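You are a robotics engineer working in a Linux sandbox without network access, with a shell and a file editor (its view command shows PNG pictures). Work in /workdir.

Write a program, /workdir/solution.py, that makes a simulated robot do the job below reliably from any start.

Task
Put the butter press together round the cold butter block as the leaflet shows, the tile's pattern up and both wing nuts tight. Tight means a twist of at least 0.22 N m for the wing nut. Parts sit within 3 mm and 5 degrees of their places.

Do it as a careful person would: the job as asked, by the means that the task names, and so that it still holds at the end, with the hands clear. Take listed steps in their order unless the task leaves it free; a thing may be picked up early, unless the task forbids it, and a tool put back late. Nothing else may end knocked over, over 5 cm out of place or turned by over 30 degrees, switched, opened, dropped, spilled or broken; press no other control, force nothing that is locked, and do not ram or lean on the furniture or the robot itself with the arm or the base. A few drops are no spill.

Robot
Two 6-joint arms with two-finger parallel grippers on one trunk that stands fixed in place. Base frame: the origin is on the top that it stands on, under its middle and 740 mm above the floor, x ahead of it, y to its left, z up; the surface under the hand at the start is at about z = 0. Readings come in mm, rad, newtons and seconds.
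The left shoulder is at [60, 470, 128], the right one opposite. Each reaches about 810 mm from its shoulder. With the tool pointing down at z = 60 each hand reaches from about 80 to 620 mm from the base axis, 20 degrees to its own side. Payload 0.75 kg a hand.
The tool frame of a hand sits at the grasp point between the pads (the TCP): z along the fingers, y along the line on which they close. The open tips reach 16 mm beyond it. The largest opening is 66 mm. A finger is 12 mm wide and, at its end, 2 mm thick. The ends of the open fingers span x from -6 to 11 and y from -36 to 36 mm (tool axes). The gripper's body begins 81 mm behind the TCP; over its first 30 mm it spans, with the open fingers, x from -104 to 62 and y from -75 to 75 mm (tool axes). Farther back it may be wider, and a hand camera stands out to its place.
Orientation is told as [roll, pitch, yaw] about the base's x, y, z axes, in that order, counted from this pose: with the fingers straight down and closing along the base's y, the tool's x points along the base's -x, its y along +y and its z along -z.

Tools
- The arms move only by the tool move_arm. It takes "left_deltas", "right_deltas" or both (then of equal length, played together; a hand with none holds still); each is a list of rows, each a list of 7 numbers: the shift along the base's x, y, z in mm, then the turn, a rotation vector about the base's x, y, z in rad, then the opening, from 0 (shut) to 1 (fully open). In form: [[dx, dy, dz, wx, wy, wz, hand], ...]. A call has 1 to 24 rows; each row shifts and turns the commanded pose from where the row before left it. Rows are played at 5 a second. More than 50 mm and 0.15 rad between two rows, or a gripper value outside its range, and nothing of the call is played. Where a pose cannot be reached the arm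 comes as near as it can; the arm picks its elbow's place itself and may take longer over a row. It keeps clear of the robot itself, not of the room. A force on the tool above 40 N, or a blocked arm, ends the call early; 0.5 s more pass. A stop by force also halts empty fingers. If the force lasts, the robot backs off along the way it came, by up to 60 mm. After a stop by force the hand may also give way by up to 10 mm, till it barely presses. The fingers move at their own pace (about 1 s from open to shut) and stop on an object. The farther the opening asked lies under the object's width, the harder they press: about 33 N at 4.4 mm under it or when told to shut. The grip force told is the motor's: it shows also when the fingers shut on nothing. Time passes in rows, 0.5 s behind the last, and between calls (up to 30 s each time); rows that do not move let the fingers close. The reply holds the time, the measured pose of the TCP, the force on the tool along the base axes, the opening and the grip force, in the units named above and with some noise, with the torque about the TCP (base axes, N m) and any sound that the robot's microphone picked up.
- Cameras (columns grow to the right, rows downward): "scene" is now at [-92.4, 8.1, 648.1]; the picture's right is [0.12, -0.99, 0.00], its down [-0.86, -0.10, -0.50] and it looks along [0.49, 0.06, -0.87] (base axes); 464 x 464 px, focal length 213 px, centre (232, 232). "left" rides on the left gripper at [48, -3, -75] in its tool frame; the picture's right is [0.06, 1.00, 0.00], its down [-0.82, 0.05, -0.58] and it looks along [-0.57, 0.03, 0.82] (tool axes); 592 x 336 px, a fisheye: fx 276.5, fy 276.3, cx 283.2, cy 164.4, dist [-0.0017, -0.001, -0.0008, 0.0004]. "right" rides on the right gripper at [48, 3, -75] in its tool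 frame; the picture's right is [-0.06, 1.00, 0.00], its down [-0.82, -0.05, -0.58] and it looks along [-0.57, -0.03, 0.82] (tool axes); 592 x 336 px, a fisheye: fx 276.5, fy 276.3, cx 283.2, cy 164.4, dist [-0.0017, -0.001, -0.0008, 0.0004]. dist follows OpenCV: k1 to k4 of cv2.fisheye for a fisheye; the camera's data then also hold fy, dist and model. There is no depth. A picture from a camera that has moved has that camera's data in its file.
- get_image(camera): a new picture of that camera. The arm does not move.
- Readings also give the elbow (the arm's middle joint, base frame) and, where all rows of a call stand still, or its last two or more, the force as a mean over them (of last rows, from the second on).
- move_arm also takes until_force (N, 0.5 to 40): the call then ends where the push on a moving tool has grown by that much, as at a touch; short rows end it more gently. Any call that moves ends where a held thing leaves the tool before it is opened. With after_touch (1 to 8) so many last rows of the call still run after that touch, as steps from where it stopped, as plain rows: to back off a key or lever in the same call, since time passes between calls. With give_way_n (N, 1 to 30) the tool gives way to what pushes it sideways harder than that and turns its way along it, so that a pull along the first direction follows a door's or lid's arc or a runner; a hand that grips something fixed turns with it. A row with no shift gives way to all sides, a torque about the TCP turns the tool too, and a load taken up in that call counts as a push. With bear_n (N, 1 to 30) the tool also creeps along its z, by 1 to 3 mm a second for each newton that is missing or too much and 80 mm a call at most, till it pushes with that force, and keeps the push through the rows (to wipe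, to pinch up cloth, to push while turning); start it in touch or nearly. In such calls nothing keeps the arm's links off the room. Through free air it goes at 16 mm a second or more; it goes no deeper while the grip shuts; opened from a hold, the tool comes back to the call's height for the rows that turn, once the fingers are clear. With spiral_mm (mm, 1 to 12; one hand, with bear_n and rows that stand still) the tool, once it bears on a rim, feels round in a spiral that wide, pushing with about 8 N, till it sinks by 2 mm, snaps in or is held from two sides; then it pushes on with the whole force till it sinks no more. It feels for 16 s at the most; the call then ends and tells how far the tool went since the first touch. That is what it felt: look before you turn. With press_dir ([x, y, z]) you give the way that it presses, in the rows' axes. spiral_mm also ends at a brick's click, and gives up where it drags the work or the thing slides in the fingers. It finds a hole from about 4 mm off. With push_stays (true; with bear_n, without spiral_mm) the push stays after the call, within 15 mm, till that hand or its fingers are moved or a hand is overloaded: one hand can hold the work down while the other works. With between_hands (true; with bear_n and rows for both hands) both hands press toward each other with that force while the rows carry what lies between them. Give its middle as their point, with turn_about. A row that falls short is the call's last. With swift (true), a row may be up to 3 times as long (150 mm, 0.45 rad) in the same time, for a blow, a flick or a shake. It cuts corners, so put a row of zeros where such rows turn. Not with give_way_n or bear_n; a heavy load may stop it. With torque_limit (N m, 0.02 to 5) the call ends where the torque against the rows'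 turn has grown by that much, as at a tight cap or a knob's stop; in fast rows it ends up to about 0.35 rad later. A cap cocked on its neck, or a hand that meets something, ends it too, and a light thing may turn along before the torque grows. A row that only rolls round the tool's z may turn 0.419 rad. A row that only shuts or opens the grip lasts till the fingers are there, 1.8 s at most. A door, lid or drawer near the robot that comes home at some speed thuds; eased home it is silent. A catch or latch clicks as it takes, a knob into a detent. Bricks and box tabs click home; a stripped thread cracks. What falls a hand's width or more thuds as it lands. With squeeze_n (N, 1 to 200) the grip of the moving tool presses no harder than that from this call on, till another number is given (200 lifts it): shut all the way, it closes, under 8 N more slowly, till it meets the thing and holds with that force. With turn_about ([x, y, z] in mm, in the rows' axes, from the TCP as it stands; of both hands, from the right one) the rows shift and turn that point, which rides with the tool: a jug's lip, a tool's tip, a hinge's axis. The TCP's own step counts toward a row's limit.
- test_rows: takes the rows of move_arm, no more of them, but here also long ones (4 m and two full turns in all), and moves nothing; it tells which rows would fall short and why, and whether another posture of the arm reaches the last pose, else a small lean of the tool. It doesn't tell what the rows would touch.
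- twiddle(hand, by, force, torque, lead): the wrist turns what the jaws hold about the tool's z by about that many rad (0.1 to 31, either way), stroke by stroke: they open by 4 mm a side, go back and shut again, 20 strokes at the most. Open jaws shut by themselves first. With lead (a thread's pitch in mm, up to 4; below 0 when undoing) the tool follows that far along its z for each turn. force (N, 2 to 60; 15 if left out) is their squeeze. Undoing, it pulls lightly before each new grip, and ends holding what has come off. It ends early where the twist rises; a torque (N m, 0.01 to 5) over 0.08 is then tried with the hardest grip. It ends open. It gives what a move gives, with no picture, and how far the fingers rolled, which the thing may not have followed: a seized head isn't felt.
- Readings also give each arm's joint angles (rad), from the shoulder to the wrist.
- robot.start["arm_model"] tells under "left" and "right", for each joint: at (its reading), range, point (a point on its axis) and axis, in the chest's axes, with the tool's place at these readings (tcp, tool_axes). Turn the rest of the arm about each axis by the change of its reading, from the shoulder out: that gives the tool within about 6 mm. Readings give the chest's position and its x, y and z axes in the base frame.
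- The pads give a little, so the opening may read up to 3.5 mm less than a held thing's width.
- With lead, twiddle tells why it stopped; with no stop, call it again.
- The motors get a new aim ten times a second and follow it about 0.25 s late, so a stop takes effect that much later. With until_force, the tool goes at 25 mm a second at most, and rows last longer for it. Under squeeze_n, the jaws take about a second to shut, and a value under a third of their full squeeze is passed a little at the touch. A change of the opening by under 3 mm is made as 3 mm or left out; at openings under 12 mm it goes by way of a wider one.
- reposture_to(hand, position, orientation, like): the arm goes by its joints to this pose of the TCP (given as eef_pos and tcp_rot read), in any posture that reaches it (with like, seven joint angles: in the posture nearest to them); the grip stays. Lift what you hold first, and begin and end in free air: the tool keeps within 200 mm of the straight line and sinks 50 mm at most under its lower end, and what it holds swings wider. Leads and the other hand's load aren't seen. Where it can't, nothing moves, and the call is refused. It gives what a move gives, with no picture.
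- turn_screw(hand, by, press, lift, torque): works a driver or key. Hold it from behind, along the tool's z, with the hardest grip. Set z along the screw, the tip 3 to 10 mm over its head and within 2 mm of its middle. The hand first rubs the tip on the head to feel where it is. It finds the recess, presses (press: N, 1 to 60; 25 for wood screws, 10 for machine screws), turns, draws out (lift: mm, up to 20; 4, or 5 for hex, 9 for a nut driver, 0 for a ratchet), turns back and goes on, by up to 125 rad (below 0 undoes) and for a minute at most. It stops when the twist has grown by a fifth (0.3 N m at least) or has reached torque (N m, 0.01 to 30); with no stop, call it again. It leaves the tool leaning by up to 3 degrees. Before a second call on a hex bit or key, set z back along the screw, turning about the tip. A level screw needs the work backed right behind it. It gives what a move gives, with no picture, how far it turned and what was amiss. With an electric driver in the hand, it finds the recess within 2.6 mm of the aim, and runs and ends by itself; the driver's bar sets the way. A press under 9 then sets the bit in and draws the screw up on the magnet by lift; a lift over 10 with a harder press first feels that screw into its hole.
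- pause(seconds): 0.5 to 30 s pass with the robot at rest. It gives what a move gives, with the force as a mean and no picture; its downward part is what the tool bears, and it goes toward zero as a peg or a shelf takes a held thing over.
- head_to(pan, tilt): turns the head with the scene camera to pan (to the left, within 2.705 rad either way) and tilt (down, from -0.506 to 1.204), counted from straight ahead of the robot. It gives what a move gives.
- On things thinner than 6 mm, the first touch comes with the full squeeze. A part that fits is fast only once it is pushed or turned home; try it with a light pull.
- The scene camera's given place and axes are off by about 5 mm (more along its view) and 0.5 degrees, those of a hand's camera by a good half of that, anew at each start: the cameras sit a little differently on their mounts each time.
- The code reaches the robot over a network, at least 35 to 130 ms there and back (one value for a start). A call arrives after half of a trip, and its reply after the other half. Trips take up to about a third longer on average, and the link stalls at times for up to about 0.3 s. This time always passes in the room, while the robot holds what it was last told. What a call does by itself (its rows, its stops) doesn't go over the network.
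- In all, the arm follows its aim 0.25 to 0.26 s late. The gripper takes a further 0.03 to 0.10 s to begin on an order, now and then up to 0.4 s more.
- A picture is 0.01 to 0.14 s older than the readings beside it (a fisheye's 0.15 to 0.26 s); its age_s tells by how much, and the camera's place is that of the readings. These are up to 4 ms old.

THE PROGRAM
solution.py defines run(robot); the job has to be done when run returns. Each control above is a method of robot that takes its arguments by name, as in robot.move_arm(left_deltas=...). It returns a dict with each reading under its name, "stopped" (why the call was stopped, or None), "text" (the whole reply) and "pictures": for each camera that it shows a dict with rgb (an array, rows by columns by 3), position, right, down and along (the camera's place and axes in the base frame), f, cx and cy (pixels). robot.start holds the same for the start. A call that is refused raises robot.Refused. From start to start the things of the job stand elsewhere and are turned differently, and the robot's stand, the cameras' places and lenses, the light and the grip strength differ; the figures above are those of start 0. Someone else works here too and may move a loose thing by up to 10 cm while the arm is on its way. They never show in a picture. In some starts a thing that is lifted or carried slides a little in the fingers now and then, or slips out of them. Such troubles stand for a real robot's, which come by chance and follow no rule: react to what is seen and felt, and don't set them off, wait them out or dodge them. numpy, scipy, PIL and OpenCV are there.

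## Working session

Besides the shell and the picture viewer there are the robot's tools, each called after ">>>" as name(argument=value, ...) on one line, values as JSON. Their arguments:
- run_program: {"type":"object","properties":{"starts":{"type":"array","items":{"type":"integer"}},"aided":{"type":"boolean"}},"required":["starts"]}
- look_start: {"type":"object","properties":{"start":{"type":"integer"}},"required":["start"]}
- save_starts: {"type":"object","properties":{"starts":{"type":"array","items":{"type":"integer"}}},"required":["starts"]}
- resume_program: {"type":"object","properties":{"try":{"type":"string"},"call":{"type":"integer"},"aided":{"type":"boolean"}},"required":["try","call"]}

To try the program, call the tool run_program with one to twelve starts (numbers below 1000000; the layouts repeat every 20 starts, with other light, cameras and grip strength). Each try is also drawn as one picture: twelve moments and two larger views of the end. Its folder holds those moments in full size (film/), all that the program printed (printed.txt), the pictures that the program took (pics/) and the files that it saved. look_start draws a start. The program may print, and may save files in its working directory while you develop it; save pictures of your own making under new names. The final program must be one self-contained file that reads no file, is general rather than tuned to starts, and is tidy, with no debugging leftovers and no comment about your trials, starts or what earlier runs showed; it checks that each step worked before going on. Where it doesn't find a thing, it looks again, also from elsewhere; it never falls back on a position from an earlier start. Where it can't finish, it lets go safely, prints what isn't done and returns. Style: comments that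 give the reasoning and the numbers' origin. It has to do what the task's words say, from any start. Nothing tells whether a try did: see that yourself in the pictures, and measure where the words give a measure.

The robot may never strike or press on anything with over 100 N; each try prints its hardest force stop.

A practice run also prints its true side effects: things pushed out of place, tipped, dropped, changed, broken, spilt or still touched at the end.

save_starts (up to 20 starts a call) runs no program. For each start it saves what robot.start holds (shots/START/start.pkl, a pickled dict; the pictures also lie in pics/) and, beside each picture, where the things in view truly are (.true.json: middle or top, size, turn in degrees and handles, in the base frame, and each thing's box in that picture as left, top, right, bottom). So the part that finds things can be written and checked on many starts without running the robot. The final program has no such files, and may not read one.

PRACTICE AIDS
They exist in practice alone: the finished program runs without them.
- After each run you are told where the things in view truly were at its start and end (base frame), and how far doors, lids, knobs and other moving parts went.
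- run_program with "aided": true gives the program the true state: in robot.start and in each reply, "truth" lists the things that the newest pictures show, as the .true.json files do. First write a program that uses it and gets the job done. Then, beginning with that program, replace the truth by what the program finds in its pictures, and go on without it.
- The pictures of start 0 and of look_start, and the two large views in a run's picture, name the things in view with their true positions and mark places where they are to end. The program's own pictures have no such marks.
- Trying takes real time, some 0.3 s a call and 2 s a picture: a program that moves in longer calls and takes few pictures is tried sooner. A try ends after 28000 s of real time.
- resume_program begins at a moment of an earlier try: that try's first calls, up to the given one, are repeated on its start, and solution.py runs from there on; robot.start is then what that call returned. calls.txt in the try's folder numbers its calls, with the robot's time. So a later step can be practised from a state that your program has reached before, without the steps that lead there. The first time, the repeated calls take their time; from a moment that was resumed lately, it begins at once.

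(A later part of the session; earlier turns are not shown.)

```bash
cd /workdir; cat dev/p5_table.py dev/p3_parts.py
```

```text
from p4_hand import *  # DEV

# ---------------------------------------------------------------------------
# The table: where things are, and where there is room
# ---------------------------------------------------------------------------

# Views (x, y outward, yaw toward the middle, lean) in which a hand sees every
# spot of its half of the table, and of the middle, at least twice.
VIEWS = [(150, 410, 1.2, -0.3), (190, 370, -0.1, -0.3), (370, 390, -0.6, -0.3), (430, 360, -0.5, -0.3),
         (320, 300, -0.8, -0.3), (280, 200, 0.0, -0.3), (360, 150, 1.0, -0.3), (320, 130, 1.8, -0.3),
         (230, 110, 1.2, -0.3), (250, 160, 0.7, 0.3)]
# The post that carries the head, and points that fill the gripper's room.
POST = np.array([(27 * np.cos(a), 27 * np.sin(a), z) for a in np.arange(16) * np.pi / 8 for z in range(0, 450, 15)])
GRIPPER = np.mgrid[-100:70:20, -70:71:20, -200:20:20].reshape(3, -1).T
GRIPPER = GRIPPER[gripper_depth(GRIPPER, FULL_OPENING) > 0]

# A pose for the tool with its cost, the width that it meets there, its opening
# on the way, the pose of the part that it takes, and whether it has to feel
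# for the ground.
Grip = namedtuple("Grip", "cost tool width opening place low", defaults=[0, FULL_OPENING, None, False])


def grid(hand, cell, first=-160):
    """Points on the table, from beyond its middle to a hand's own side."""
    ys = np.sort(hand.outward * np.arange(first, 600, cell))
    return np.stack(np.meshgrid(np.arange(40, 640, cell), ys, 0.0, indexing="ij"), -1)[:, :, 0]


def fit_freely(picture, shape, guess, doubt):
    """A fit that owes nothing to its guess."""
    return fit([picture], shape, search([picture], shape, guess, doubt).place, ANY_POSE)


def best_views(pictures, shape, place, count=4):
    """The pictures that show the most of a shape at a pose."""
    worth = {picture: picture.outline(shape, place)[3] / distance(picture.camera, place) ** 2 for picture in pictures}
    return sorted(pictures, key=worth.get)[-count:]


class Table:
    def __init__(self, robot):
        self.robot, readings = robot, dict(robot.start)
        self.hands = self.right, self.left = [Hand(robot, side, readings) for side in ("right", "left")]
        self.mats, self.leaflet = [], None
        self.loose, self.placed = [], []
        # Spots where a kind was thought to be, and was not.
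        self.blanks = []
        # Where a part went astray last.
        self.astray = np.zeros(3)
        self.random = np.random.default_rng(0)

    def other(self, hand):
        return self.left if hand is self.right else self.right

    def hand_for(self, kind):
        return self.left if kind.side == "left" else self.right

    # -- Room ---------------------------------------------------------------

    def ground(self, points):
        """The height of the table, or of a mat, under points."""
        on = [np.all(np.abs(apply(inv(mat), points)[..., :2]) < MAT.half[:2] + 1.5, -1) for mat in self.mats]
        return MAT_TOP * np.any(on, 0)

    def things(self, hand, but=None):
        """The shape and pose of the base and of all parts that are not held."""
        return ([(BASE, hand.base)] + [(part.kind.shape, hand.base @ part.place) for part in self.placed if part is not but]
                + [(part.kind.shape, part.place) for part in self.loose if part is not but])

    def obstacles(self, hand, but=None):
        """Points of all that a hand must keep clear of."""
        return np.vstack([apply(place, shape.points[::2]) for shape, place in self.things(hand, but)]
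                         + [apply(self.leaflet, CARD), POST, apply(self.other(hand).tool, GRIPPER)])

    def trouble(self, hand, tool, opening, obstacles):
        """How much speaks against a pose: up to 5 is nothing to worry about."""
        depth = gripper_depth(apply(inv(tool), obstacles), opening).max()
        corners = apply(tool, BODY_CORNERS)
        return hand.strain(tool) + 2 * max(depth + 5, 0) + max(12 - np.min(corners[:, 2] - self.ground(corners)), 0)

    def choose(self, hand, grips, but=None):
        """The best of some grips, with its trouble added to its cost."""
        obstacles, best = self.obstacles(hand, but), Grip(np.inf, None)
        for grip in sorted(grips, key=lambda grip: grip.cost):
            if grip.cost < best.cost:
                cost = grip.cost + self.trouble(hand, grip.tool, grip.opening, obstacles)
                best = grip._replace(cost=cost) if cost < best.cost else best
        return best

    def go(self, hand, goal, opening=None):
        """Travels to a pose, as low as 15 mm of room all round allows, so that
        a load that slips has no long fall."""
        obstacles = self.obstacles(hand)

        def is_clear(tool):
            clear = gripper_depth(apply(inv(tool), obstacles), FULL_OPENING).max() < -15
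            if hand.held:
                shape = hand.held.shape
                beyond = np.abs(apply(inv(tool @ hand.grip), obstacles) - shape.middle) - shape.half
                clear &= beyond.max(1).min() > 15
            return clear

        # The boards stand 72 mm high; no loose part is higher, wherever it is.
        height = next((height for height in (90, 125)
                       if all(is_clear(hand.true(aim)) for aim in hand.route(goal, height)[1])), CLEAR_HEIGHT)
        hand.travel(goal, opening, height)

    # -- The first look round -----------------------------------------------

    def view(self, hand, x, y, yaw, lean, vary):
        """Goes to a survey view, or to one somewhat off it."""
        x, y, z, yaw = np.array([x, y, 240, yaw]) + vary * self.random.uniform(-1, 1, 4) * (25, 25, 20, 0.3)
        hand.travel(shift(x, y * hand.outward, z) @ pointing_down(-yaw * hand.outward, lean), FULL_OPENING)

    def sight_base(self, hand, pictures):
        """Sightings of the base. Each one betters the hand's calibration, and
        with that the guess for the next."""
        hits = [(*scan([picture], BASE, np.eye(4), grid(hand, 4), 1)[0], picture) for picture in pictures]
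        views = []
        for _, place, picture in sorted(hits, key=lambda hit: -hit[0]):
            if not views:
                # Both hands must mean the same end of it.
                if self.other(hand).base is not None and (inv(self.other(hand).base) @ place)[0, 0] < 0:
                    place = place @ turn(z=np.pi)
                found = fit_freely(picture, BASE, place, [0.04, 0.04, 0.03, 5, 5, 8])
            else:
                found = fit_freely(picture, BASE, hand.base, [0.015, 0.015, 0.025, 7, 7, 3])
            if found.score > 0.6 and found.share > 0.3:
                views.append(sighting(picture, BASE, found))
                hand.base, = calibrate([hand], [(BASE, views)])
                hand.update(pictures)
        log("base", hand.side, len(views))
        return views

    def sight_mat(self, hand, pictures):
        (_, place), = scan(pictures, MAT, np.eye(4), grid(hand, 4, 140), 1)
        place = search(best_views(pictures, MAT, place), MAT, place, [0.005, 0.005, 0.03, 4, 4, 2]).place
        fits = {picture: fit_freely(picture, MAT, place, [0.005, 0.005, 0.005, 2, 2, 2]) for picture in pictures}
        return [sighting(picture, MAT, found) for picture, found in fits.items() if found.score > 0.6 and found.share > 0.3]

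    def survey(self):
        """Calibrates both hands on the base and the mats, and finds all things."""
        pictures, base, mats = {}, [], []
        for hand in self.hands:
            hand.park()
        for hand in self.hands:
            for vary in (0, 1, 1):
                pictures[hand] = []
                for view in VIEWS:
                    self.view(hand, *view, vary)
                    pictures[hand].append(hand.snap())
                hand.park()
                hand.find_mount(pictures[hand])
                views, mat = self.sight_base(hand, pictures[hand]), self.sight_mat(hand, pictures[hand])
                if len(views) > 1 and len(mat) > 1:
                    break
            else:
                raise Mishap(f"the {hand.side} hand does not find the base and its mat")
            base += views
            mats.append((MAT, mat))
        base, *self.mats = calibrate(self.hands, [(BASE, base), *mats])
        for hand in self.hands:
            hand.base = base
            hand.update(pictures[hand])
        # The leaflet faces the robot from some 200 mm behind the base.
        guess = shift(x=base[0, 3] + 195)
        views = best_views(sum(pictures.values(), []), LEAFLET, guess, 5)
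        found = search(views, LEAFLET, guess, [0.001, 0.001, 0.02, 35, 45, 0.1], 8, 40000)
        self.leaflet = found.place
        log("leaflet", found.score, mm(found.place), "base", mm(base), *[(hand.offsets * 1e3).round() for hand in self.hands])
        for hand in self.hands:
            self.find(hand, pictures[hand], [kind for kind in KINDS if self.hand_for(kind) is hand])

    # -- Finding parts ------------------------------------------------------

    def missing(self, kind):
        held = sum(hand.held is kind for hand in self.hands)
        return len(kind.seats) - held - sum(part.kind is kind for part in self.loose + self.placed)

    def find(self, hand, pictures, kinds, fallen=False):
        """Looks in pictures for the missing parts of some kinds. All that is
        known is blanked out of them, and the largest parts come first."""
        ground = grid(hand, 2)
        ground[..., 2] = self.ground(ground)

        def blank(points):
            for picture in pictures:
                picture.free = picture.cover(points)

        blank(apply(self.leaflet, CARD))
        for shape, place in self.things(hand):
            blank(apply(place, shape.points[shape.points[:, 2] < 70]))
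        for kind in sorted(filter(self.missing, kinds), key=lambda kind: -kind.shape.half.max()):
            shape, count = kind.shape, self.missing(kind)
            rests = [rest for rest, _ in kind.rests][:None if fallen or shape in (COLLAR, NUT) else 1]
            fits = []
            for rest in rests:
                for _, place in scan(pictures, shape, rest, ground, count + 2, min(kind.alike(rest), 2), kind.tint):
                    # A mat's edge tilts a part that lies across it.
                    tilt = min(6 / shape.half[0], 0.12)
                    found = search(best_views(pictures, shape, place), shape, place, [tilt, tilt, 0.06, 2, 2, 2], 2, 3000)
                    part = Part(kind, found.place)
                    blanks = sum(other is kind and np.linalg.norm(spot - part.middle) < 20 for other, spot in self.blanks)
                    fits.append((found.score * min(found.share / 0.6, 1) - 0.15 * blanks, part))
            for score, part in sorted(fits, key=lambda pair: -pair[0]):
                apart = all(np.linalg.norm(part.middle - other.middle) > 22 for other in self.loose)
                # From so far off, a part shows less plainly than from near by.
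                if self.missing(kind) and apart and score > kind.plain - 0.15:
                    log(" found", kind.name, score, part.middle.round(), slope(part.place), DEV.truth(part))
                    self.loose.append(part)
                    blank(part.points)

    def look_for(self, kind):
        """Looks round again till a part of a kind is found, first with the
        hand and the views that are nearest to where it was last."""
        count, near = self.missing(kind), self.astray
        for hand in sorted(self.hands, key=lambda hand: np.linalg.norm(hand.shoulder - near)) * 2:
            self.other(hand).park()
            pictures = []
            for view in sorted(VIEWS, key=lambda view: np.hypot(view[0] - near[0], view[1] * hand.outward - near[1])):
                self.view(hand, *view, vary=1)
                pictures.append(hand.look())
                if len(pictures) in (5, len(VIEWS)):
                    self.find(hand, pictures, [kind], fallen=True)
                    if self.missing(kind) < count:
                        return
        raise Mishap(f"a {kind.name} is nowhere to be seen")

    def inspect(self, hand, part):
        """Finds just how a loose part lies, from near by and from two sides."""
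        kind, shape = part.kind, part.kind.shape
        rise = max(part.points[:, 2].max() - part.middle[2] + 45, 55)
        pictures, yaws = [], np.arange(16) * np.pi / 8
        for _ in range(2):
            view = self.choose(hand, [Grip(lean, shift(*part.middle) @ pointing_down(yaw, lean) @ shift(20, 0, -17 - rise))
                                      for yaw in yaws for lean in (0, 0.3, 0.6)]).tool
            yaws = heading(view) + np.pi + np.array([-1.3, -1, 1, 1.3])
            self.go(hand, view, FULL_OPENING)
            pictures.append(hand.look())
            pictures[-1].others = self.things(hand, part)
        tilt = min(4 / shape.half[0], 0.12)
        found = search(pictures, shape, part.place, [tilt, tilt, tilt, 4, 4, 3])
        if shape in (COLLAR, NUT) or found.score < kind.plain:
            turns = [spin @ rest for rest, _ in kind.rests
                     for spin in ring(16 // kind.alike(rest) + 1, 2 * np.pi / kind.alike(rest))]
            found = best_of([found, orient(pictures, shape, part.middle, turns, [0.12, 0.12, 0.12, 5, 5, 4])])
        for picture in pictures: DEV.draw(self, picture, shape, found.place)  # DEV
        log(" seen", found.score, (apply(found.place, shape.middle) - part.middle).round(), "slope", slope(found.place), DEV.truth(Part(kind, found.place)))
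        if found.score < kind.plain:
            self.lose(part)
        part.place = found.place
        # A slope is an error of the fit if the ground is even, or if it is slight.
        if slope(part.place) < (0.35 if np.ptp(self.ground(part.points)) == 0 else 2.5 / shape.half[0]):
            part.place = shift(*part.middle) @ turn(z=heading(part.place)) @ shift(*-shape.middle)

    def lose(self, part):
        self.loose.remove(part)
        self.blanks.append((part.kind, part.middle))
        self.astray = part.middle
        raise Mishap(f"the {part.kind.name} is not where it was")

    # -- Looking at the press -----------------------------------------------

    def load(self, hand):
        """The pose of what a hand holds, counted from the base."""
        return inv(hand.base) @ hand.tool @ hand.grip

    def hide(self, picture, but=None):
        """Tells a picture what stands in the way, all but a part, the base's
        shape or the load of a hand."""
        base = picture.hand.base
        picture.others = [(part.kind.shape, base @ part.place) for part in self.placed if part is not but]
        picture.others += [(hand.held.shape, base @ self.load(hand)) for hand in self.hands if hand.held and hand is not but]
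        picture.others += [(BASE, base)] * (but is not BASE)
        return picture

    def see_base(self, hand, doubt=(0.006, 0.006, 0.008, 2, 2, 1.5)):
        """Takes a picture, and from it where the base is for this hand."""
        picture = self.hide(hand.look(), BASE)
        found = search([picture], BASE, hand.base, doubt)
        for widen in (4, 10):
            if found.score < 0.6:
                rough = search([picture], BASE, hand.base, np.multiply(doubt, [1, 1, widen, widen, widen, 1]), 8)
                found = best_of([found, search([picture], BASE, rough.place, doubt)])
        if found.score < 0.6 or distance(found.place, hand.base) > 4: log("  base", hand.side, found.score, mm(inv(hand.base) @ found.place))  # DEV
        DEV.draw(self, picture, BASE, found.place)  # DEV
        if found.score < 0.45:
            raise Mishap("the base is not where it was")
        hand.base = found.place
        return picture

    def find_base(self, hand):
        """Looks for the base from above, wherever it may have got to."""
        self.other(hand).park()
        for view in VIEWS[:4:-1]:
            self.view(hand, *view, vary=1)
            picture = hand.look()
            for _, place in [(0, hand.base)] + scan([picture], BASE, np.eye(4), grid(hand, 4), 2):
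                place = place @ turn(z=np.pi * ((inv(hand.base) @ place)[0, 0] < 0))
                picture.others = [(part.kind.shape, place @ part.place) for part in self.placed]
                found = search([picture], BASE, place, [0.01, 0.01, 0.04, 5, 5, 2])
                if found.score > 0.62 and found.share > 0.2:
                    self.base_moved(hand, found.place)
                    return
        raise Mishap("the base is nowhere to be seen")

    def base_moved(self, hand, place):
        self.other(hand).base = flat(place @ inv(hand.base) @ self.other(hand).base)
        hand.base = place
from p2_vision import *  # DEV

# ---------------------------------------------------------------------------
# The parts. Sizes in mm, measured in the hand cameras' pictures. Each part's
# origin is under its middle, with x along its length and z up.
# ---------------------------------------------------------------------------

BOTH = (-1, 1)
MAT_TOP, BASE_TOP, FLOOR, ROD_TOP = 8.0, 30.0, 22.0, 136.5
# A nut slides down a rod's bare end to the thread, and is screwed to the collar.
THREAD_TOP, COLLAR_TOP, PITCH = 125.5, 118.0, 1.25
ROD_X, SLOT_Y, NOTCH_X, HOLE_X, HOLE_Y = 100.0, 34.0, 56.0, 28.0, 48.0


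def box(half_x, half_y, low, high, x=0.0, y=0.0):
    return [(x - half_x, low), (x + half_x, low), (x + half_x, high), (x - half_x, high)], y - half_y, y + half_y


BASE = Shape([box(125, 68, 3, BASE_TOP)],
             rounds=[(i * ROD_X, 0, 3.8, BASE_TOP, ROD_TOP) for i in BOTH],
             cuts=[box(49.5, 25.3, FLOOR, BASE_TOP)] + [box(78.5, 6.45, FLOOR, BASE_TOP, y=i * SLOT_Y) for i in BOTH],
             bores=[(i * HOLE_X, j * HOLE_Y, 4.8, 12, BASE_TOP) for i in BOTH for j in BOTH], spacing=4)
# The tile's twelve printed ovals, as short tangents, fix its pose better than
# its pale outline does, and they show only while the pattern is up.
TILE = Shape([box(48.3, 24.6, 0.5, 20)], lines=[
    [(i * x + 4.1 * np.cos(a + da), j * 7.5 + 4.9 * np.sin(a + da), 20) for da in (-0.12, 0.12)]
    for i in BOTH for j in BOTH for x in (12.5, 22.5, 32.5) for a in np.arange(6) * np.pi / 3])
BUTTER = Shape([box(45.1, 23.3, 0.5, 33.3)])
LONG_BOARD = Shape([box(77.9, 6, 0, 64)], cuts=[box(6.5, 6, 36, 64, x=i * NOTCH_X) for i in BOTH])
END_BOARD = Shape([box(53.8, 6, 0, 56)], cuts=[box(6.6, 6, 0, 28.8, x=i * SLOT_Y) for i in BOTH])
PEG = Shape(rounds=[(0, 0, 4.6, 0, 18), (0, 0, 6.9, 18, 61.7)], spacing=1.5)
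BAR = Shape([box(48, 26.4, 0.5, 15.7), box(117.9, 16, 15.7, 30)], bores=[(i * ROD_X, 0, 4.8, 15.7, 30) for i in BOTH])
COLLAR = Shape(rounds=[(0, 0, 13, 0, 12)], bores=[(0, 0, 4.5, 0, 12)], spacing=1.5)
WING = np.array([(7, 2.6), (16.6, 5.3), (22, 13.4), (21, 24), (14, 25), (7, 13)])
NUT = Shape([(WING, -1.5, 1.5), (WING[::-1] * (-1, 1), -1.5, 1.5)], rounds=[(0, 0, 8.6, 0, 12)],
            bores=[(0, 0, 4.2, 0, 12)], spacing=1.5)
MAT = Shape([box(130, 140, 0, MAT_TOP)], spacing=6)
# The leaflet is an A3 card that leans back by 30 degrees. It is known by its
# sides and by its dark plan of the press; its origin is under its foot.
CARD = apply(turn(y=0.53), [(0, y, z) for y in range(-210, 211, 15) for z in range(0, 316, 15)])
LEAFLET = Shape(spacing=5, lines=apply(turn(y=0.53), [[(0, i * 210, 30), (0, i * 210, 200)] for i in BOTH]
                                       + [[(0, y, 16), (0, y, 86)] for y in (-61, -189)]
                                       + [[(0, -61, z), (0, -189, z)] for z in (16, 86)]))

# A finger in the tool's axes, with y counted outward from its pad: the tip's
# near and far corner, and points far up the outer and the inner edge.
FINGER = np.array([[8.82, 0.34, 17.4], [-0.98, -0.11, 16.2], [18.38, 23.88, -32.6], [-20.82, 5.53, -37.39]])


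def finger(points, side, width):
    return (np.asarray(points, float) + (0, width / 2, 0)) * (1, side, 1)


def finger_edges(width):
    lines = []
    for side in BOTH:
        near, far, outer, inner = finger(FINGER, side, width)
        for a, b, first, last in ((near, outer, 0.04, 0.88), (near, far, 0.12, 0.88), (far, inner, 0.04, 1)):
            lines.append((a + first * (b - a), a + last * (b - a)))
    return Shape(lines=lines, spacing=1.5)


def mask_fingers(picture, tool, width):
    """Takes the fingers out of a picture's free part: the blade, and the boss
    and carrier behind it, which fill the picture's lower corners."""
    blade = [*FINGER, (-30, 9, -62), (-30, 40, -66), (20, 4, -48)]
    boss = [(25.5, 0, -42), (25.5, 29, -42), (25.5, 29, -56), (25.5, 0, -56), (20, 29, -36), (20, 0, -36),
            (-5, 4, -66), (0, 70, -68), (20, 50, -62)]
    for side in BOTH:
        for corners in (blade, boss):
            corners = finger(corners, side, width)
            along = corners[:, None] + np.linspace(0, 1, 5)[:, None, None, None] * (corners - corners[:, None])
            picture.free = picture.cover(apply(tool, along.reshape(-1, 3)))


# The tips' corners, and the corners of the gripper's body and of its camera.
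TIP_CORNERS = [(x, 2, 17) for x in (-1, 9)]
BODY_CORNERS = np.array([(x, side * y, z) for side in BOTH for x, y, z in (
    (-104, 30, -81), (-104, 30, -111), (-30, 75, -81), (30, 75, -81), (65, 25, -63), (65, 25, -111))])


def gripper_depth(points, opening):
    """How deep points (tool axes) lie in the room that the gripper takes up,
    the gap between its fingers included. Below zero they lie outside."""
    x, y, back = points[:, 0], np.abs(points[:, 1]), 17 - points[:, 2]
    fingers = [back, 110 - back, x + 1 + 0.37 * back, 9 + 0.3 * back - x, opening / 2 + 2 + 0.46 * back - y]
    body = [back - 90, 230 - back, x + 104, 65 - x, 75 - y]
    return np.maximum(np.min(fingers, 0), np.min(body, 0))


def tips(x=0, y=0, z=0, yaw=0, lean=0):
    """The tool's pose with the middle of its fingertips at a point."""
    return shift(x, y, z) @ pointing_down(yaw, lean) @ shift(x=-4, z=-17)


@dataclass(eq=False)
class Kind:
    """A kind of part, and how it is found, taken and put in."""
    name: str
    shape: Shape
    side: str               # the hand on whose side it is laid out
    seats: list             # its places, counted from the base
    grip: np.ndarray        # the tool's pose on it for putting it in
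    width: float            # its width there
    opening: float          # the fingers' opening on the way to it
    entry: float            # how far over its seat it first meets the press
    hover: float            # how far over its seat it is clear of everything
    loose: float = 2.5      # how far over its seat it may be let go
    foot: float = 0.0       # the height on it that first meets the press
    lean: tuple = (0.02, 0.03)  # how it leans outward, along x and y, to go in
    aside: tuple = (0, 0)   # how far outward it is held meanwhile
    symmetry: int = 2       # in how many turns about z it looks the same
    turns: int = 2          # in how many turns about z it may go in
    squeeze: float = 200    # the most that it may be squeezed with, in N
    own_eye: bool = False   # whether the hand that holds it sees it well
    tint: tuple = ANY_TINT
    plain: float = 0.6      # the score of a fit at which it counts as seen
    rests: tuple = ()       # other ways to lie, each with the regrips it needs
    steady: float = 0.1     # how far off such a way it may be set down
    pinches: tuple = ()     # pairs of points at which it can be turned over
    room: float = 14        # by how much the fingers open beyond them

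    def __post_init__(self):
        self.rests = [(np.eye(4), 0), *self.rests]
        self.ups = np.array([[*(rest @ spin)[2, :3], regrips] for rest, regrips in self.rests for spin in ring(self.symmetry)])

    def alike(self, rest):
        """In how many turns about the vertical it looks the same at a rest."""
        return self.symmetry if abs(rest[2, 2]) > 0.99 else 1

    def unrest(self, ups):
        """For directions (part axes) that are to point up: 10 for each regrip
        that would be left to do, and up to 4 for being set down askew."""
        askew = np.arccos(np.clip(ups @ self.ups[:, :3].T, -1, 1)) / self.steady
        return np.min(10 * self.ups[:, 3] + 4 * askew + 40 * (askew > 1), -1)


def across(half, *places):
    """Pinches across y at some (x, z)."""
    return [[(x, -half, z), (x, half, z)] for x, z in places]


def all_round(radius, z):
    return [apply(spin, across(radius, (0, z))[0]) for spin in ring(12, np.pi)]


def ears(inner, outer, z):
    """Pinches between a board's notches and its ends."""
    return [[(i * inner, 0, z), (i * outer, 0, z)] for i in BOTH]


QUARTER = np.pi / 2
ON_END, ON_SIDE = turn(y=QUARTER), turn(x=QUARTER)
# In the leaflet's order. The grips on the tile and the butter lean so that
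# the gripper's body passes the rods. The butter breaks under a full grip. The
# pegs are held so that the fingers' narrower side faces the boards.
KINDS = [
    Kind("pattern tile", TILE, "right", [shift(z=FLOOR)], tips(z=10.5, lean=0.19), 50, 66, entry=8, hover=13,
         own_eye=True, plain=0.55, rests=[(ON_END, 1), (ON_SIDE, 2), (turn(y=np.pi), 2)], steady=0.13,
         pinches=across(24.6, (-36, 10), (36, 10)) + [[(x, 0, 0), (x, 0, 20)] for x in (-30, 30)]),
    Kind("butter", BUTTER, "right", [shift(z=42)], tips(z=14, lean=0.1), 48, 66, entry=0, hover=6, lean=(0, 0),
         squeeze=8, tint=((-0.025, 0.08), (0.035, 1.0)), plain=0.35, rests=[(ON_END, 1), (ON_SIDE, 2)], steady=0.2,
         pinches=across(23.3, (-25, 17), (25, 17)) + [[(x, 0, 0), (x, 0, 33)] for x in (-20, 20)]),
    Kind("long board", LONG_BOARD, "left", [shift(0, i * SLOT_Y, FLOOR) for i in BOTH], tips(z=54), 12, 30,
         entry=8, hover=60, lean=(0.015, 0.06), aside=(-1, 1.5),
         rests=[(ON_SIDE, 1)], pinches=ears(62.5, 77.9, 52), room=7),
    Kind("end board", END_BOARD, "left", [shift(i * NOTCH_X, 0, BASE_TOP) @ turn(z=QUARTER) for i in BOTH],
         tips(z=45), 12, 30, entry=56, hover=61, loose=22, lean=(0.06, 0.015),
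         rests=[(ON_SIDE, 1)], pinches=ears(40.6, 53.8, 12), room=7),
    Kind("peg", PEG, "left", [shift(i * HOLE_X, j * HOLE_Y, 12) @ turn(z=j * QUARTER) for j in BOTH for i in BOTH],
         tips(x=2.5, z=38), 14, 30, entry=18, hover=79, loose=11, lean=(0.05, 0.06), aside=(-1, 1.5), symmetry=24,
         turns=1, tint=((0.2, 1.0), (-1.0, 1.0)), plain=0.5, rests=[(ON_SIDE, 1)], pinches=all_round(6.9, 45)),
    Kind("plunger bar", BAR, "right", [shift(z=76)], tips(z=18.5), 32, 54,
         entry=45, hover=50, loose=7, foot=15.7, lean=(0.01, 0.06)),
    Kind("collar", COLLAR, "right", [shift(i * ROD_X, 0, 106) for i in BOTH], tips(z=2), 26, 42,
         entry=30.5, hover=35.5, loose=22, lean=(0.001, 0.08), symmetry=24, turns=12, own_eye=True,
         tint=((-0.02, 0.06), (-0.05, 0.06)), plain=0.5, rests=[(turn(x=0.55), 1), (ON_SIDE, 1)], steady=0.5,
         pinches=all_round(13, 6)),
    Kind("wing nut", NUT, "right", [shift(i * ROD_X, 0, THREAD_TOP) for i in BOTH], turn(z=QUARTER) @ tips(x=-4, z=1), 44, 58,
         entry=11, hover=16, loose=4.5, lean=(0.001, 0.02), turns=12, own_eye=True,
         tint=((-0.02, 0.2), (0.13, 1.0)), plain=0.5, steady=0.55,
         rests=[(ON_SIDE @ turn(z=roll), 1) for roll in (0, 0.35, -0.35)] + [(turn(x=2.05), 1)],
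         pinches=[[(-22, 0, 17), (22, 0, 17)], [(0, 0, 0), (0, 0, 12)]]),
]


@dataclass(eq=False)
class Part:
    """A part's pose counts from the robot while it is loose, and from the base
    once it is put in."""
    kind: Kind
    place: np.ndarray

    @property
    def middle(self):
        return apply(self.place, self.kind.shape.middle)

    @property
    def points(self):
        return apply(self.place, self.kind.shape.points)
```

```bash
cd /workdir; cat dev/p2_vision.py; cat dev/aid.py dev/harness.py solution.py dev/lg.py dev/tx.py dev/mv.py
```

```text
from p1_arm import *  # DEV

# ---------------------------------------------------------------------------
# Shapes, and fitting their edges to a picture
# ---------------------------------------------------------------------------


class Shape:
    """A solid of plates (a convex outline in x and z, counterclockwise, and its
    two faces' y) and upright cylinders (x, y, radius, z0, z1), less cuts and
    bores of the same kinds, with points strewn along its edges."""

    def __init__(self, plates=(), rounds=(), cuts=(), bores=(), lines=(), spacing=3.0):
        self.rounds = np.reshape([*rounds, *bores], (-1, 5)).astype(float)
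        self.signs = np.repeat([1, -1, 1, -1], [len(plates), len(cuts), len(rounds), len(bores)])
        self.flanks, self.spacing = rounds, spacing
        faces, seams = [], []
        for outline, *sides in (*plates, *cuts):
            near, far = (np.insert(np.array(outline, float), 1, y, axis=1) for y in sides)
            along = np.roll(near, -1, axis=0) - near
            out = np.cross((0, 1, 0), along) / np.linalg.norm(along, axis=1, keepdims=True)
            planes = np.r_[np.c_[out, np.sum(out * near, 1)], [(0, -1, 0, -sides[0]), (0, 1, 0, sides[1])]]
            faces.append(np.resize(planes, (8, 4)))
            for i in range(len(near)):
                seams += [(near[i], near[i] + along[i], out[i], planes[-2, :3]),
                          (far[i], far[i] + along[i], out[i], planes[-1, :3]), (near[i], far[i], out[i], out[i - 1])]
        self.faces = np.reshape(faces, (-1, 8, 4))
        points, ways = [], []
        for a, b, first, second in seams:
            on, way = self.strew(a, b)
            keep = self.is_edge(on, first, second)
            points.append(on[keep]), ways.append(way[keep])
        for x, y, radius, *levels in self.rounds:
            angle = np.linspace(0, 2 * np.pi, max(16, int(2 * np.pi * radius / spacing)), False)
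            out = np.c_[np.cos(angle), np.sin(angle), 0 * angle]
            for z in levels:
                on = radius * out + (x, y, z)
                keep = self.is_edge(on, out, np.eye(3)[2])
                points.append(on[keep]), ways.append(np.cross(out, (0, 0, 1))[keep])
        for ends in lines:
            on, way = self.strew(*np.array(ends, float))
            points.append(on), ways.append(way)
        self.points, self.ways = np.vstack(points), np.vstack(ways)
        self.middle, self.half = (self.points.min(0) + self.points.max(0)) / 2, np.ptp(self.points, axis=0) / 2

    def strew(self, a, b):
        length = np.linalg.norm(b - a)
        count = max(2, int(length / self.spacing))
        share = (np.arange(count)[:, None] + 0.5) / count
        return a + share * (b - a), np.tile((b - a) / length, (count, 1))

    def across_faces(self, vectors):
        return np.tensordot(vectors, self.faces[..., :3], (1, 2))

    def holds(self, points):
        p = points[:, None]
        in_plate = np.all(self.across_faces(points) < self.faces[..., 3], axis=2)
        x, y, radius, low, high = self.rounds.T
        in_round = (np.hypot(p[..., 0] - x, p[..., 1] - y) < radius) & (p[..., 2] > low) & (p[..., 2] < high)
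        return np.c_[in_plate, in_round] @ self.signs > 0

    def is_edge(self, points, a, b):
        """Of the four quarters round a true edge, one or three are solid."""
        return sum(self.holds(points + 0.1 * (i * a + j * b)) * 1 for i in (-1, 1) for j in (-1, 1)) % 2 == 1

    def hides(self, points, eye):
        """Whether the line of sight to each point runs through the solid."""
        p, ray = points[:, None], (eye - points + 1e-6)[:, None]
        outward = self.across_faces(ray[:, 0])
        cross = (self.faces[..., 3] - self.across_faces(points)) / outward
        enter, leave = np.where(outward < 0, cross, 0).max(2), np.where(outward > 0, cross, 1).min(2)
        off, flat = p[..., :2] - self.rounds[:, :2], ray[..., :2]
        square = np.sum(flat * flat, 2)
        middle = -np.sum(off * flat, 2) / square
        half = np.sqrt(np.maximum(middle ** 2 - (np.sum(off * off, 2) - self.rounds[:, 2] ** 2) / square, 0))
        a, b = (self.rounds[:, 3] - p[..., 2]) / ray[..., 2], (self.rounds[:, 4] - p[..., 2]) / ray[..., 2]
        enter = np.c_[enter, np.maximum(middle - half, np.minimum(a, b))]
        leave = np.c_[leave, np.minimum(middle + half, np.maximum(a, b))]
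        inside = np.maximum(np.minimum(leave, 1) - np.maximum(enter, 0), 0) @ self.signs
        return inside * np.linalg.norm(ray[:, 0], axis=1) > 0.3

    def edges(self, eye):
        """The edge points that an eye sees, and the way the edge runs at each."""
        points, ways = [self.points], [self.ways]
        for x, y, radius, low, high in self.flanks:
            toward = np.arctan2(eye[1] - y, eye[0] - x)
            aside = np.arccos(min(1, radius / (np.hypot(eye[0] - x, eye[1] - y) + 1e-6)))
            for angle in (toward - aside, toward + aside):
                foot = np.array([x + radius * np.cos(angle), y + radius * np.sin(angle), 0])
                on, way = self.strew(foot + (0, 0, low), foot + (0, 0, high))
                points.append(on), ways.append(way)
        points, ways = np.vstack(points), np.vstack(ways)
        seen = ~self.hides(points, eye)
        return points[seen], ways[seen]


def sample(image, pixels, how=cv2.INTER_LINEAR):
    """The image's values at an array of pixel places (a by b by 2)."""
    return cv2.remap(image, pixels.astype(np.float32), None, how)


# A fit's pose; the share of the edges in view that agree with it; the share
# of the edges that are in view; and what it tells, as an information matrix.
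Fit = namedtuple("Fit", "place score share told")
# A tint is a range of red less green and one of green less blue, both as
# shares of the sum of the three.
ANY_TINT = (-1.0, 1.0), (-1.0, 1.0)


class Picture:
    """A hand camera's picture, and where the camera was."""

    def __init__(self, data, camera=np.eye(4)):
        self.data, self.camera, self.rgb = data, camera, data["rgb"]
        self.focal = np.array([data["f"], data["fy"]])
        self.centre = np.array([data["cx"], data["cy"]])
        self.dist = data["dist"]
        # The lens leaves the corners black, beyond about 1.06 rad from the axis.
        self.free = np.zeros(self.rgb.shape[:2], np.uint8)
        cv2.circle(self.free, tuple(map(int, self.centre)), int(1.06 * data["f"]), 1, -1)
        self.free[:3] = self.free[-3:] = self.free[:, :3] = self.free[:, -3:] = 0
        # Shapes, with their poses, that may stand in front of what is looked for.
        self.others = []

    def project(self, points):
        """Pixels of points, by OpenCV's fisheye model."""
        points = apply(inv(self.camera), points)
        radius = np.hypot(points[..., 0], points[..., 1]) + 1e-9
        angle = np.arctan2(radius, points[..., 2])
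        k, square = self.dist, np.minimum(angle * angle, 1.7)
        bent = angle * (1 + square * (k[0] + square * (k[1] + square * (k[2] + square * k[3]))))
        return points[..., :2] * (bent / radius)[..., None] * self.focal + self.centre

    def cover(self, points, margin=3):
        """The free part of the picture, less the outline round these points."""
        hull = cv2.convexHull(np.rint(self.project(points)).astype(np.int32))
        free = cv2.fillConvexPoly(self.free.copy(), hull, 0)
        return cv2.polylines(free, [hull], True, 0, 2 * margin)

    def outline(self, shape, place):
        """A shape's edge points in free view, their pixels and normals, and
        their share of all that face the camera."""
        points, ways = shape.edges((inv(place) @ self.camera)[:3, 3])
        pixels = self.project(apply(place, points))
        along = self.project(apply(place, points + 0.1 * ways)) - pixels
        along /= np.linalg.norm(along, axis=1, keepdims=True) + 1e-12
        seen = sample(self.free, pixels[None], cv2.INTER_NEAREST)[0] > 0
        for other, where in self.others:
            seen[seen] = ~other.hides(apply(inv(where) @ place, points[seen]), (inv(where) @ self.camera)[:3, 3])
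        return points[seen], pixels[seen], along[seen] @ [[0, 1], [-1, 0]], seen.mean()

    def near(self, tint):
        """1 within 3 px of a tint, else 0."""
        red, green, blue = cv2.GaussianBlur(np.float32(self.rgb), (0, 0), 1).transpose(2, 0, 1)
        chroma = np.dstack([red - green, green - blue]) / (red + green + blue + 30)[..., None]
        return cv2.dilate(cv2.inRange(chroma, *zip(*tint)), np.ones((7, 7))) / np.float32(255)

    @lru_cache(maxsize=12)
    def slopes(self, blur=0):
        """The slopes of the three colours to the right and downward. They
        count against the brightness round them, so that shade hides no edge."""
        if blur:
            return [cv2.GaussianBlur(image, (0, 0), blur) for image in self.slopes()]
        rgb = np.float32(self.rgb)
        smooth = cv2.GaussianBlur(rgb, (0, 0), 0.7)
        gain = 20 / (cv2.GaussianBlur(rgb @ np.full(3, 1 / 3, np.float32), (0, 0), 6)[..., None] + 40)
        return [cv2.Sobel(smooth, -1, 1, 0) * gain, cv2.Sobel(smooth, -1, 0, 1) * gain]

    def match(self, pixels, normals, reach):
        """For each edge point, how far along its normal the picture has an
        edge (a near and strong one is preferred), how clear that is, and on
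        which side it is brighter."""
        steps = np.arange(-2 * reach - 1, 2 * reach + 1.1, 0.5)
        across = pixels[:, None] + steps[:, None] * normals[:, None]
        along = normals[:, None] @ [[0, 1], [-1, 0]]
        slope_across = sum(sample(image, across + offset * along, cv2.INTER_CUBIC) * normals[:, axis, None, None]
                           for offset in (-1, 0, 1) for axis, image in enumerate(self.slopes()))
        strength = np.linalg.norm(slope_across, axis=2) / 3
        before, here, after = strength[:, :-2], strength[:, 1:-1], strength[:, 2:]
        merit = ((here > before) & (here >= after)) * here / (here + 10) * np.exp(-0.5 * (steps[1:-1] / reach) ** 2)
        best = np.arange(len(pixels)), merit.argmax(1)
        before, here, after, found = before[best], here[best], after[best], merit[best] > 0
        offset = steps[best[1] + 1] + found * 0.25 * (before - after) / np.minimum(before - 2 * here + after, -1e-6)
        bright_side = slope_across[best[0], best[1] + 1].sum(1) / (27 ** 0.5 * here + 1e-6)
        return offset, found * here ** 2 / (here ** 2 + 25), bright_side


def fit(pictures, shape, guess, doubt, start=None, farthest=2.5):
    """The pose near a guess at which a shape's edges lie on the pictures'.
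    `doubt` is the guess's spread: three turns and three shifts, along the
    shape's axes and about its middle."""
    # A seventh unknown is how far bright faces spill over their edges, in px.
    place, prior = guess if start is None else start, np.diag(1 / np.square([*doubt, 0.25]))
    middle = shift(*shape.middle)
    for reach in (*np.geomspace(farthest, 1, int(2 * farthest) + 1), 1):
        rows, shares = [], []
        for picture in pictures:
            points, pixels, normals, share = picture.outline(shape, place)
            shares.append(share)
            if len(points) >= 12:
                offset, clear, bright_side = picture.match(pixels, normals, reach)
                moved = picture.project(apply(place, points[:, None] + 0.01 * np.eye(3)))
                pull = np.einsum("nij,nj->ni", moved - pixels[:, None], normals) / 0.01
                # Neighbouring points err alike, so all count as 60 of 0.4 px.
                worth = np.full(len(points), min(1, 60 / len(points)) / 0.4 ** 2)
                rows.append(np.c_[offset, clear, worth, np.cross(points - shape.middle, pull), pull, -bright_side])
        if not rows:
            return Fit(guess, 0.0, 0.0, np.zeros((6, 6)))
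        (offset, clear, worth), jacobian = np.vstack(rows)[:, :3].T, np.vstack(rows)[:, 3:]
        step, away = np.zeros(7), np.r_[six(inv(guess @ middle) @ place @ middle), 0]
        for _ in range(3):
            weight = worth * clear / (1 + (2 * (offset - jacobian @ step) / reach) ** 2)
            told = jacobian.T @ (weight[:, None] * jacobian)
            step = np.linalg.solve(told + prior, jacobian.T @ (weight * offset) - prior @ away)
        place = place @ middle @ nudge(step[:6]) @ inv(middle)
    return Fit(place, float(np.mean(clear * np.exp(-(offset - jacobian @ step) ** 2))), max(shares), told[:6, :6])


def lattice(pictures, shape, guess, doubt, size=20000, tries=4):
    """Tries a lattice of poses out to twice the doubt. Returns the best few
    that differ, as (merit, pose), and the lattice's pitch in px."""
    views = []
    for picture in pictures:
        points, pixels, normals, _ = picture.outline(shape, guess)
        if len(points) >= 12:
            every = slice(None, None, len(points) * len(pictures) // 120 + 1)
            views.append((picture, points[every] - shape.middle, pixels[every], normals[every]))
    if not views:
        return [(0.0, guess)], 1.5
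    middle = guess @ shift(*shape.middle)
    # How the points move across their edges with each of the six freedoms;
    # the lattice runs along the mixes of these that move them most.
    moves = np.vstack([np.transpose([np.sum((picture.project(apply(middle @ nudge(step), points)) - pixels) * normals, 1)
                                     for step in 0.01 * np.diag(doubt)]) / 0.01
                       for picture, points, pixels, normals in views])
    _, sizes, mixes = np.linalg.svd(moves / np.sqrt(len(moves)), full_matrices=False)
    pitch = 1.5
    while np.prod(2 * np.rint(2 * sizes / pitch) + 1) > size:
        pitch *= 1.05
    grid = np.meshgrid(*[np.arange(-n, n + 1) * 2 / (n + 0.5) for n in np.rint(2 * sizes / pitch)])
    steps = np.stack(grid, -1).reshape(-1, 6) @ mixes * doubt
    spun = Rotation.from_rotvec(steps[:, :3]).as_matrix()
    merit = 0
    for picture, points, _, normals in views:
        where = picture.project(apply(middle, points @ spun.transpose(0, 2, 1) + steps[:, None, 3:]))
        strength = np.linalg.norm(sum(sample(image, where) * normals[:, axis, None]
                                      for axis, image in enumerate(picture.slopes(round(2 * pitch) / 4))), axis=2)
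        free = sample(picture.free, where, cv2.INTER_NEAREST)
        merit = merit + np.where(free, strength / (strength + 12 / pitch), 0.2).sum(1) / len(moves)
    found = []
    for _ in range(min(tries, len(merit))):
        best = merit.argmax()
        found.append((merit[best], middle @ nudge(steps[best]) @ shift(*-shape.middle)))
        merit[np.abs((steps - steps[best]) / doubt @ moves.T).mean(1) < 2.0] = 0
    return found, pitch


def search(pictures, shape, guess, doubt, tries=4, size=20000):
    """As fit, for a guess too rough for it."""
    starts, pitch = lattice(pictures, shape, guess, doubt, size, tries)
    return best_of(fit(pictures, shape, guess, doubt, start, pitch + 1) for _, start in starts)


def best_of(fits):
    return max(fits, key=lambda found: found.score)


def orient(pictures, shape, middle, turns, doubt, tries=5):
    """As search, for a thing that may lie in any of several ways."""
    starts = [(*found[0], pitch) for found, pitch in (
        lattice(pictures, shape, shift(*middle) @ way @ shift(*-shape.middle), doubt, 1500, 1) for way in turns)]
    starts.sort(key=lambda start: -start[0])
    return best_of(search(pictures, shape, place, np.multiply(doubt, [1, 1, 1, 0.5, 0.5, 0.5]), 2, 3000)
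                   for _, place, _ in starts[:tries])


def edge_maps(pictures, grid, tint):
    """How clear an edge of each of eight directions, beside a tint, is at each
    point of a grid in the room. In the mean over the pictures, only edges that
    really lie at the grid's height stay sharp."""
    total, count = np.zeros((8, *grid.shape[:2]), np.float32), np.zeros(grid.shape[:2], np.float32)
    for picture in pictures:
        pixels = picture.project(grid).astype(np.float32)
        steep = picture.camera[2, 3] - grid[..., 2] > 0.65 * np.linalg.norm(grid[..., :2] - picture.camera[:2, 3], axis=2)
        free = steep & (sample(picture.free, pixels, cv2.INTER_NEAREST) > 0)
        # The picture's slopes, turned from its own axes to the grid's.
        slopes = [sample(image, pixels)[free] for image in picture.slopes()]
        ways = [np.gradient(pixels, axis=axis)[free] for axis in (0, 1)]
        scale = np.sqrt(np.sum(np.square(ways), (0, 2)) / 2)[:, None] + 1e-6
        gx, gy = ((slopes[0] * way[:, :1] + slopes[1] * way[:, 1:]) / scale for way in ways)
        xx, xy, yy = np.sum([gx * gx, gx * gy, gy * gy], 2) * sample(picture.near(tint), pixels)[free]
        for i, angle in enumerate(np.arange(8) * np.pi / 8):
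            along = np.maximum((xx - yy) * np.cos(2 * angle) + 2 * xy * np.sin(2 * angle), 0) / (xx + yy + 60)
            total[i][free] += along * along
        count += free
    return (total + 0.02) / (count + 0.3)


def scan(pictures, shape, attitude, ground, count, turns=2, tint=ANY_TINT):
    """The likeliest poses of a shape on a grid of ground points, by the
    outline that it has from above. Returns (merit, pose) pairs."""
    cell = ground[1, 0, 0] - ground[0, 0, 0]
    attitude = shift(*-apply(attitude, shape.middle) * (1, 1, 0) - (0, 0, apply(attitude, shape.points)[:, 2].min())) @ attitude
    points, ways = shape.edges(apply(inv(attitude), (0, 0, 5000)))
    points, ways = apply(attitude, points), ways @ attitude[:3, :3].T
    level = np.percentile(points[:, 2], 75)
    keep = np.flatnonzero((np.abs(points[:, 2] - level) < 6) & (np.abs(ways[:, 2]) < 0.5))
    keep = keep[::len(keep) // 70 + 1]
    reach = int(np.linalg.norm(points[keep, :2], axis=1).max() / cell) + 2
    maps = [np.pad(cv2.GaussianBlur(cv2.dilate(image, np.ones((2, 2))), (0, 0), 0.6), reach)
            for image in edge_maps(pictures, ground + (0, 0, level), tint)]
    rows, columns = ground.shape[:2]
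    yaws = np.linspace(0, 2 * np.pi / turns, int(4 * reach / turns) + 1, False)
    best, best_yaw = np.zeros((2, rows, columns), np.float32)
    for yaw in yaws:
        cells = np.rint(apply(turn(z=yaw), points[keep])[:, :2] / cell).astype(int) + reach
        bins = np.rint((np.arctan2(ways[keep, 1], ways[keep, 0]) + yaw) * 8 / np.pi + 4).astype(int) % 8
        merit = sum(maps[i][row:row + rows, column:column + columns] for i, (row, column) in zip(bins, cells)) / len(keep)
        best_yaw[merit > best], best = yaw, np.maximum(merit, best)
    found = []
    for _ in range(count):
        row, column = np.unravel_index(best.argmax(), best.shape)
        found.append((best[row, column], shift(*ground[row, column]) @ turn(z=best_yaw[row, column]) @ attitude))
        cv2.circle(best, (int(column), int(row)), int(20 / cell), 0, -1)
    return found
from p6_job import *
import harness
NAMES={'pattern tile':'pattern tile','butter':'cold butter block','long board':'long side board','end board':'short end board','peg':'red peg','plunger bar':'plunger bar','collar':'spacer collar','wing nut':'wing nut'}
class T: robot=None;seen={};job=None
def draw(job,picture,shape,place):
    picture.drawn=getattr(picture,'drawn',[])+[picture.outline(shape,place)[1]]
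    im=cv2.resize(picture.rgb.astype(np.uint8),None,fx=2,fy=2,interpolation=cv2.INTER_CUBIC)
    for k,u in enumerate(picture.drawn):
        for a in u: cv2.circle(im,tuple(((a+.5)*2-.5).round().astype(int)),1,[(0,0,255),(255,0,255),(0,255,255)][k%3],-1)
    cv2.imwrite(f'm_{picture.n:04d}.jpg',im[::-1,::-1,::-1],[cv2.IMWRITE_JPEG_QUALITY,80])
def truth(part):
    """the nearest true thing of that kind, as last told"""
    tr=T.robot.truths
    if part is None: return [(t['centre'],t['yaw']) for t in tr if 'base' in t['name']][:1] or ''
    ts=[t for t in tr if t['name']==NAMES[part.kind.name]]
    if not ts: return ''
    t=min(ts,key=lambda t:np.linalg.norm(t['centre']-part.middle));d=part.middle-t['centre']
    return f"T[{d[0]:.0f},{d[1]:.0f},{d[2]:.0f}|z{t['centre'][2]:.0f} y{t['yaw']:.0f} t{t.get('tilt',0):.0f}]"
_snap=Hand.snap
def snap(self):
    p=_snap(self);p.n=self.robot.n;return p
Hand.snap=snap
DEV.draw=staticmethod(draw);DEV.truth=staticmethod(truth);DEV.save=staticmethod(lambda name,job:harness.save(name,job.robot,job,KINDS))
def begin(robot):
    T.robot=robot;T.job=Job(robot);return T.job
def resume(run,name,robot):
    T.robot=robot;job=T.job=harness.restore(run,name,robot,KINDS);job.right.readings.update(robot.start);return job
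def report(job):
    """true poses of the placed parts, counted from the true base"""
    tr=T.robot.truths;b=[t for t in tr if 'base' in t['name']]
    if not b: return
    B=shift(*b[0]['centre'][:2])@turn(z=np.radians(b[0]['yaw']))
    print('TRUE',*[f"{t['name'].split()[-1][:4]}({c[0]:.0f},{c[1]:.0f},{c[2]:.0f},t{t.get('tilt',0):.0f})" for t in tr if t['name'] in NAMES.values() for c in [apply(inv(B),t['centre'])] if abs(c[0])<125 and abs(c[1])<68])
"""records every call, so that a try can be replayed and examined offline"""
import pickle, sys, io, contextlib, traceback, time, cv2, numpy as np
def pack(o):
    if not isinstance(o,dict) or not o.get('pictures'): return o
    o=dict(o);o['pictures']={c:dict(p,rgb=cv2.imencode('.png',p['rgb'],[cv2.IMWRITE_PNG_COMPRESSION,1])[1]) for c,p in o['pictures'].items()};return o
def unpack(o):
    if not isinstance(o,dict) or not o.get('pictures'): return o
    o=dict(o);o['pictures']={c:dict(p,rgb=cv2.imdecode(p['rgb'],1)) for c,p in o['pictures'].items()};return o
def note(s,o):
    new=o.get('truth') or []
    if new and o.get('pictures'): s.truths=new+[t for t in s.truths if not any(n['name']==t['name'] and (np.linalg.norm(np.subtract(n['centre'],t['centre']))<25 or 'base' in t['name']) for n in new)][:40]
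class Rec:
    def __init__(s,robot):
        s._r=robot;s.spent={};s.start=robot.start;s.Refused=robot.Refused;s._f=open('log.pkl','wb');s.n=0;s.last=robot.start;s.truths=[];note(s,robot.start);s._w(('start',{},pack(robot.start)))
    def _w(s,x): pickle.dump(x,s._f);s._f.flush()
    def __getattr__(s,name):
        def call(**kw):
            s.n+=1
            t=time.time()
            try: o=getattr(s._r,name)(**kw);s.spent[name]=s.spent.get(name,0)+time.time()-t
            except s.Refused as e: s._w((name,kw,('refused',str(e))));raise
            s._w((name,kw,pack(o)));s.last=o;note(s,o);return o
        return call
def load(run):
    out=[]
    with open(run if run.endswith('.pkl') else f'/workdir/runs/{run}/log.pkl','rb') as f:
        while True:
            try: out.append(pickle.load(f))
            except (EOFError,pickle.UnpicklingError): return out
class End(BaseException): pass
class Replay:
    class Refused(Exception): pass
    def __init__(s,run,upto=10**9): s.log=load(run);s.start=unpack(s.log[0][2]);s.n=0;s.upto=upto;s.last=s.start;s.truths=[];note(s,s.start)
    def __getattr__(s,name):
        def call(**kw):
            s.n+=1
            if s.n>=len(s.log) or s.n>s.upto or s.log[s.n][0]!=name: raise End(f'{s.n} {name}')
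            o=s.log[s.n][2]
            if isinstance(o,tuple): raise s.Refused(o[1])
            s.last=o;note(s,o);return unpack(o)
        return call
def go(robot,fn):
    r=Rec(robot);t=time.time()
    with open('out.txt','w',buffering=1) as f, contextlib.redirect_stdout(f):
        try: fn(r)
        except Exception: traceback.print_exc(file=f)
    lines=open('out.txt').read().splitlines()
    print(f'{time.time()-t:.0f}s real, cpu {time.process_time():.0f}, mem {__import__("resource").getrusage(0).ru_maxrss//1024}',sum('Trouble' in l for l in lines),'troubles |',(lines[-1] if lines else '')[:200])

def save(name,robot,obj,kinds):
    class P(pickle.Pickler):
        def persistent_id(s,o):
            if isinstance(o,(Rec,Replay)): return 'robot'
            for i,k in enumerate(kinds):
                if o is k: return str(i)
    with open(f'cp_{name}.pkl','wb') as f: P(f).dump(obj)
    with open('cp.txt','a') as f: print(name,robot.n,file=f)
def restore(run,name,robot,kinds):
    class U(pickle.Unpickler):
        def persistent_load(s,i): return robot if i=='robot' else kinds[int(i)]
    return U(open(f'/workdir/runs/{run}/cp_{name}.pkl','rb')).load()
import sys; sys.path.insert(0,'/workdir/dev')
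from aid import *
def main(robot):
    job=begin(robot);job.survey();DEV.save('survey',job)
    job.persist(job.slide_base);DEV.save('slid',job)
    try: job.assemble()
    finally: report(job)
    for h in job.hands: h.park()
    print('done')
def run(robot): harness.go(robot,main)
"""python3 dev/lg.py run first last [side]: the calls of a run"""
import sys; sys.path.insert(0,'/workdir/dev')
from harness import *
np.set_printoptions(precision=1,suppress=True,linewidth=200)
L=load(sys.argv[1])
for i in range(int(sys.argv[2]),min(int(sys.argv[3])+1,len(L))):
    n,kw,o=L[i]
    if isinstance(o,tuple): print(i,n,o);continue
    s='left' if 'left_deltas' in kw or kw.get('hand')=='left' or kw.get('camera')=='left' else 'right'
    if len(sys.argv)>4 and sys.argv[4] in('left','right'): s=sys.argv[4]
    rows=kw.get(s+'_deltas',[])
    print(i,n[:4],s[0],len(rows),{k:v for k,v in kw.items() if 'deltas' not in k and k!='camera'},'t',o.get('t'),o.get(s+'_eef_pos'),'w',o.get(s+'_gripper_width'),'g',o.get(s+'_grip_force'),'F',o.get(s+'_wrist_force'),o['stopped'] or '',o.get('sound',''))
    if 'text' in sys.argv: print('   ',o['text'][:600])
import sys;sys.path.insert(0,'/workdir/dev')
import harness,numpy as np
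np.set_printoptions(precision=2,suppress=True,linewidth=170)
L=harness.load(sys.argv[1])
for n in map(int,sys.argv[2:]):
    name,kw,o=L[n]
    side=[k for k in kw if k.endswith('deltas')]
    print(n,name,{k:v for k,v in kw.items() if not k.endswith('deltas')},[ (k,len(kw[k]),np.sum(kw[k],0)[:6],kw[k][-1][6]) for k in side])
    if isinstance(o,dict):
        s=side[0][:-7] if side else 'right'
        print('   ',o[s+'_eef_pos'],o[s+'_tcp_rot'],o[s+'_joint angles'],o[s+'_gripper_width'])
        print('   ',[l for l in o['text'].splitlines() if not l.startswith(('left_','right_','t:','chest','head'))])
"""python3 dev/mv.py run glob cols scale [x0 y0 x1 y1]: tiles saved debug pictures"""
from dv import *
fs=sorted(f for g in sys.argv[2].split(',') for f in glob.glob(f'/workdir/runs/{sys.argv[1]}/{g}.jpg'));s=float(sys.argv[4]);c=[int(a) for a in sys.argv[5:]]
ims=[cv2.imread(f)[...,::-1] for f in fs];ims=[cv2.resize(i,(1184,672),interpolation=cv2.INTER_CUBIC) for i in ims]
if c: ims=[i[c[1]:c[3],c[0]:c[2]] for i in ims]
tile([cv2.resize(i,None,fx=s,fy=s,interpolation=cv2.INTER_AREA if s<1 else cv2.INTER_CUBIC) for i in ims],int(sys.argv[3]),[os.path.basename(f)[:-4] for f in fs])
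```

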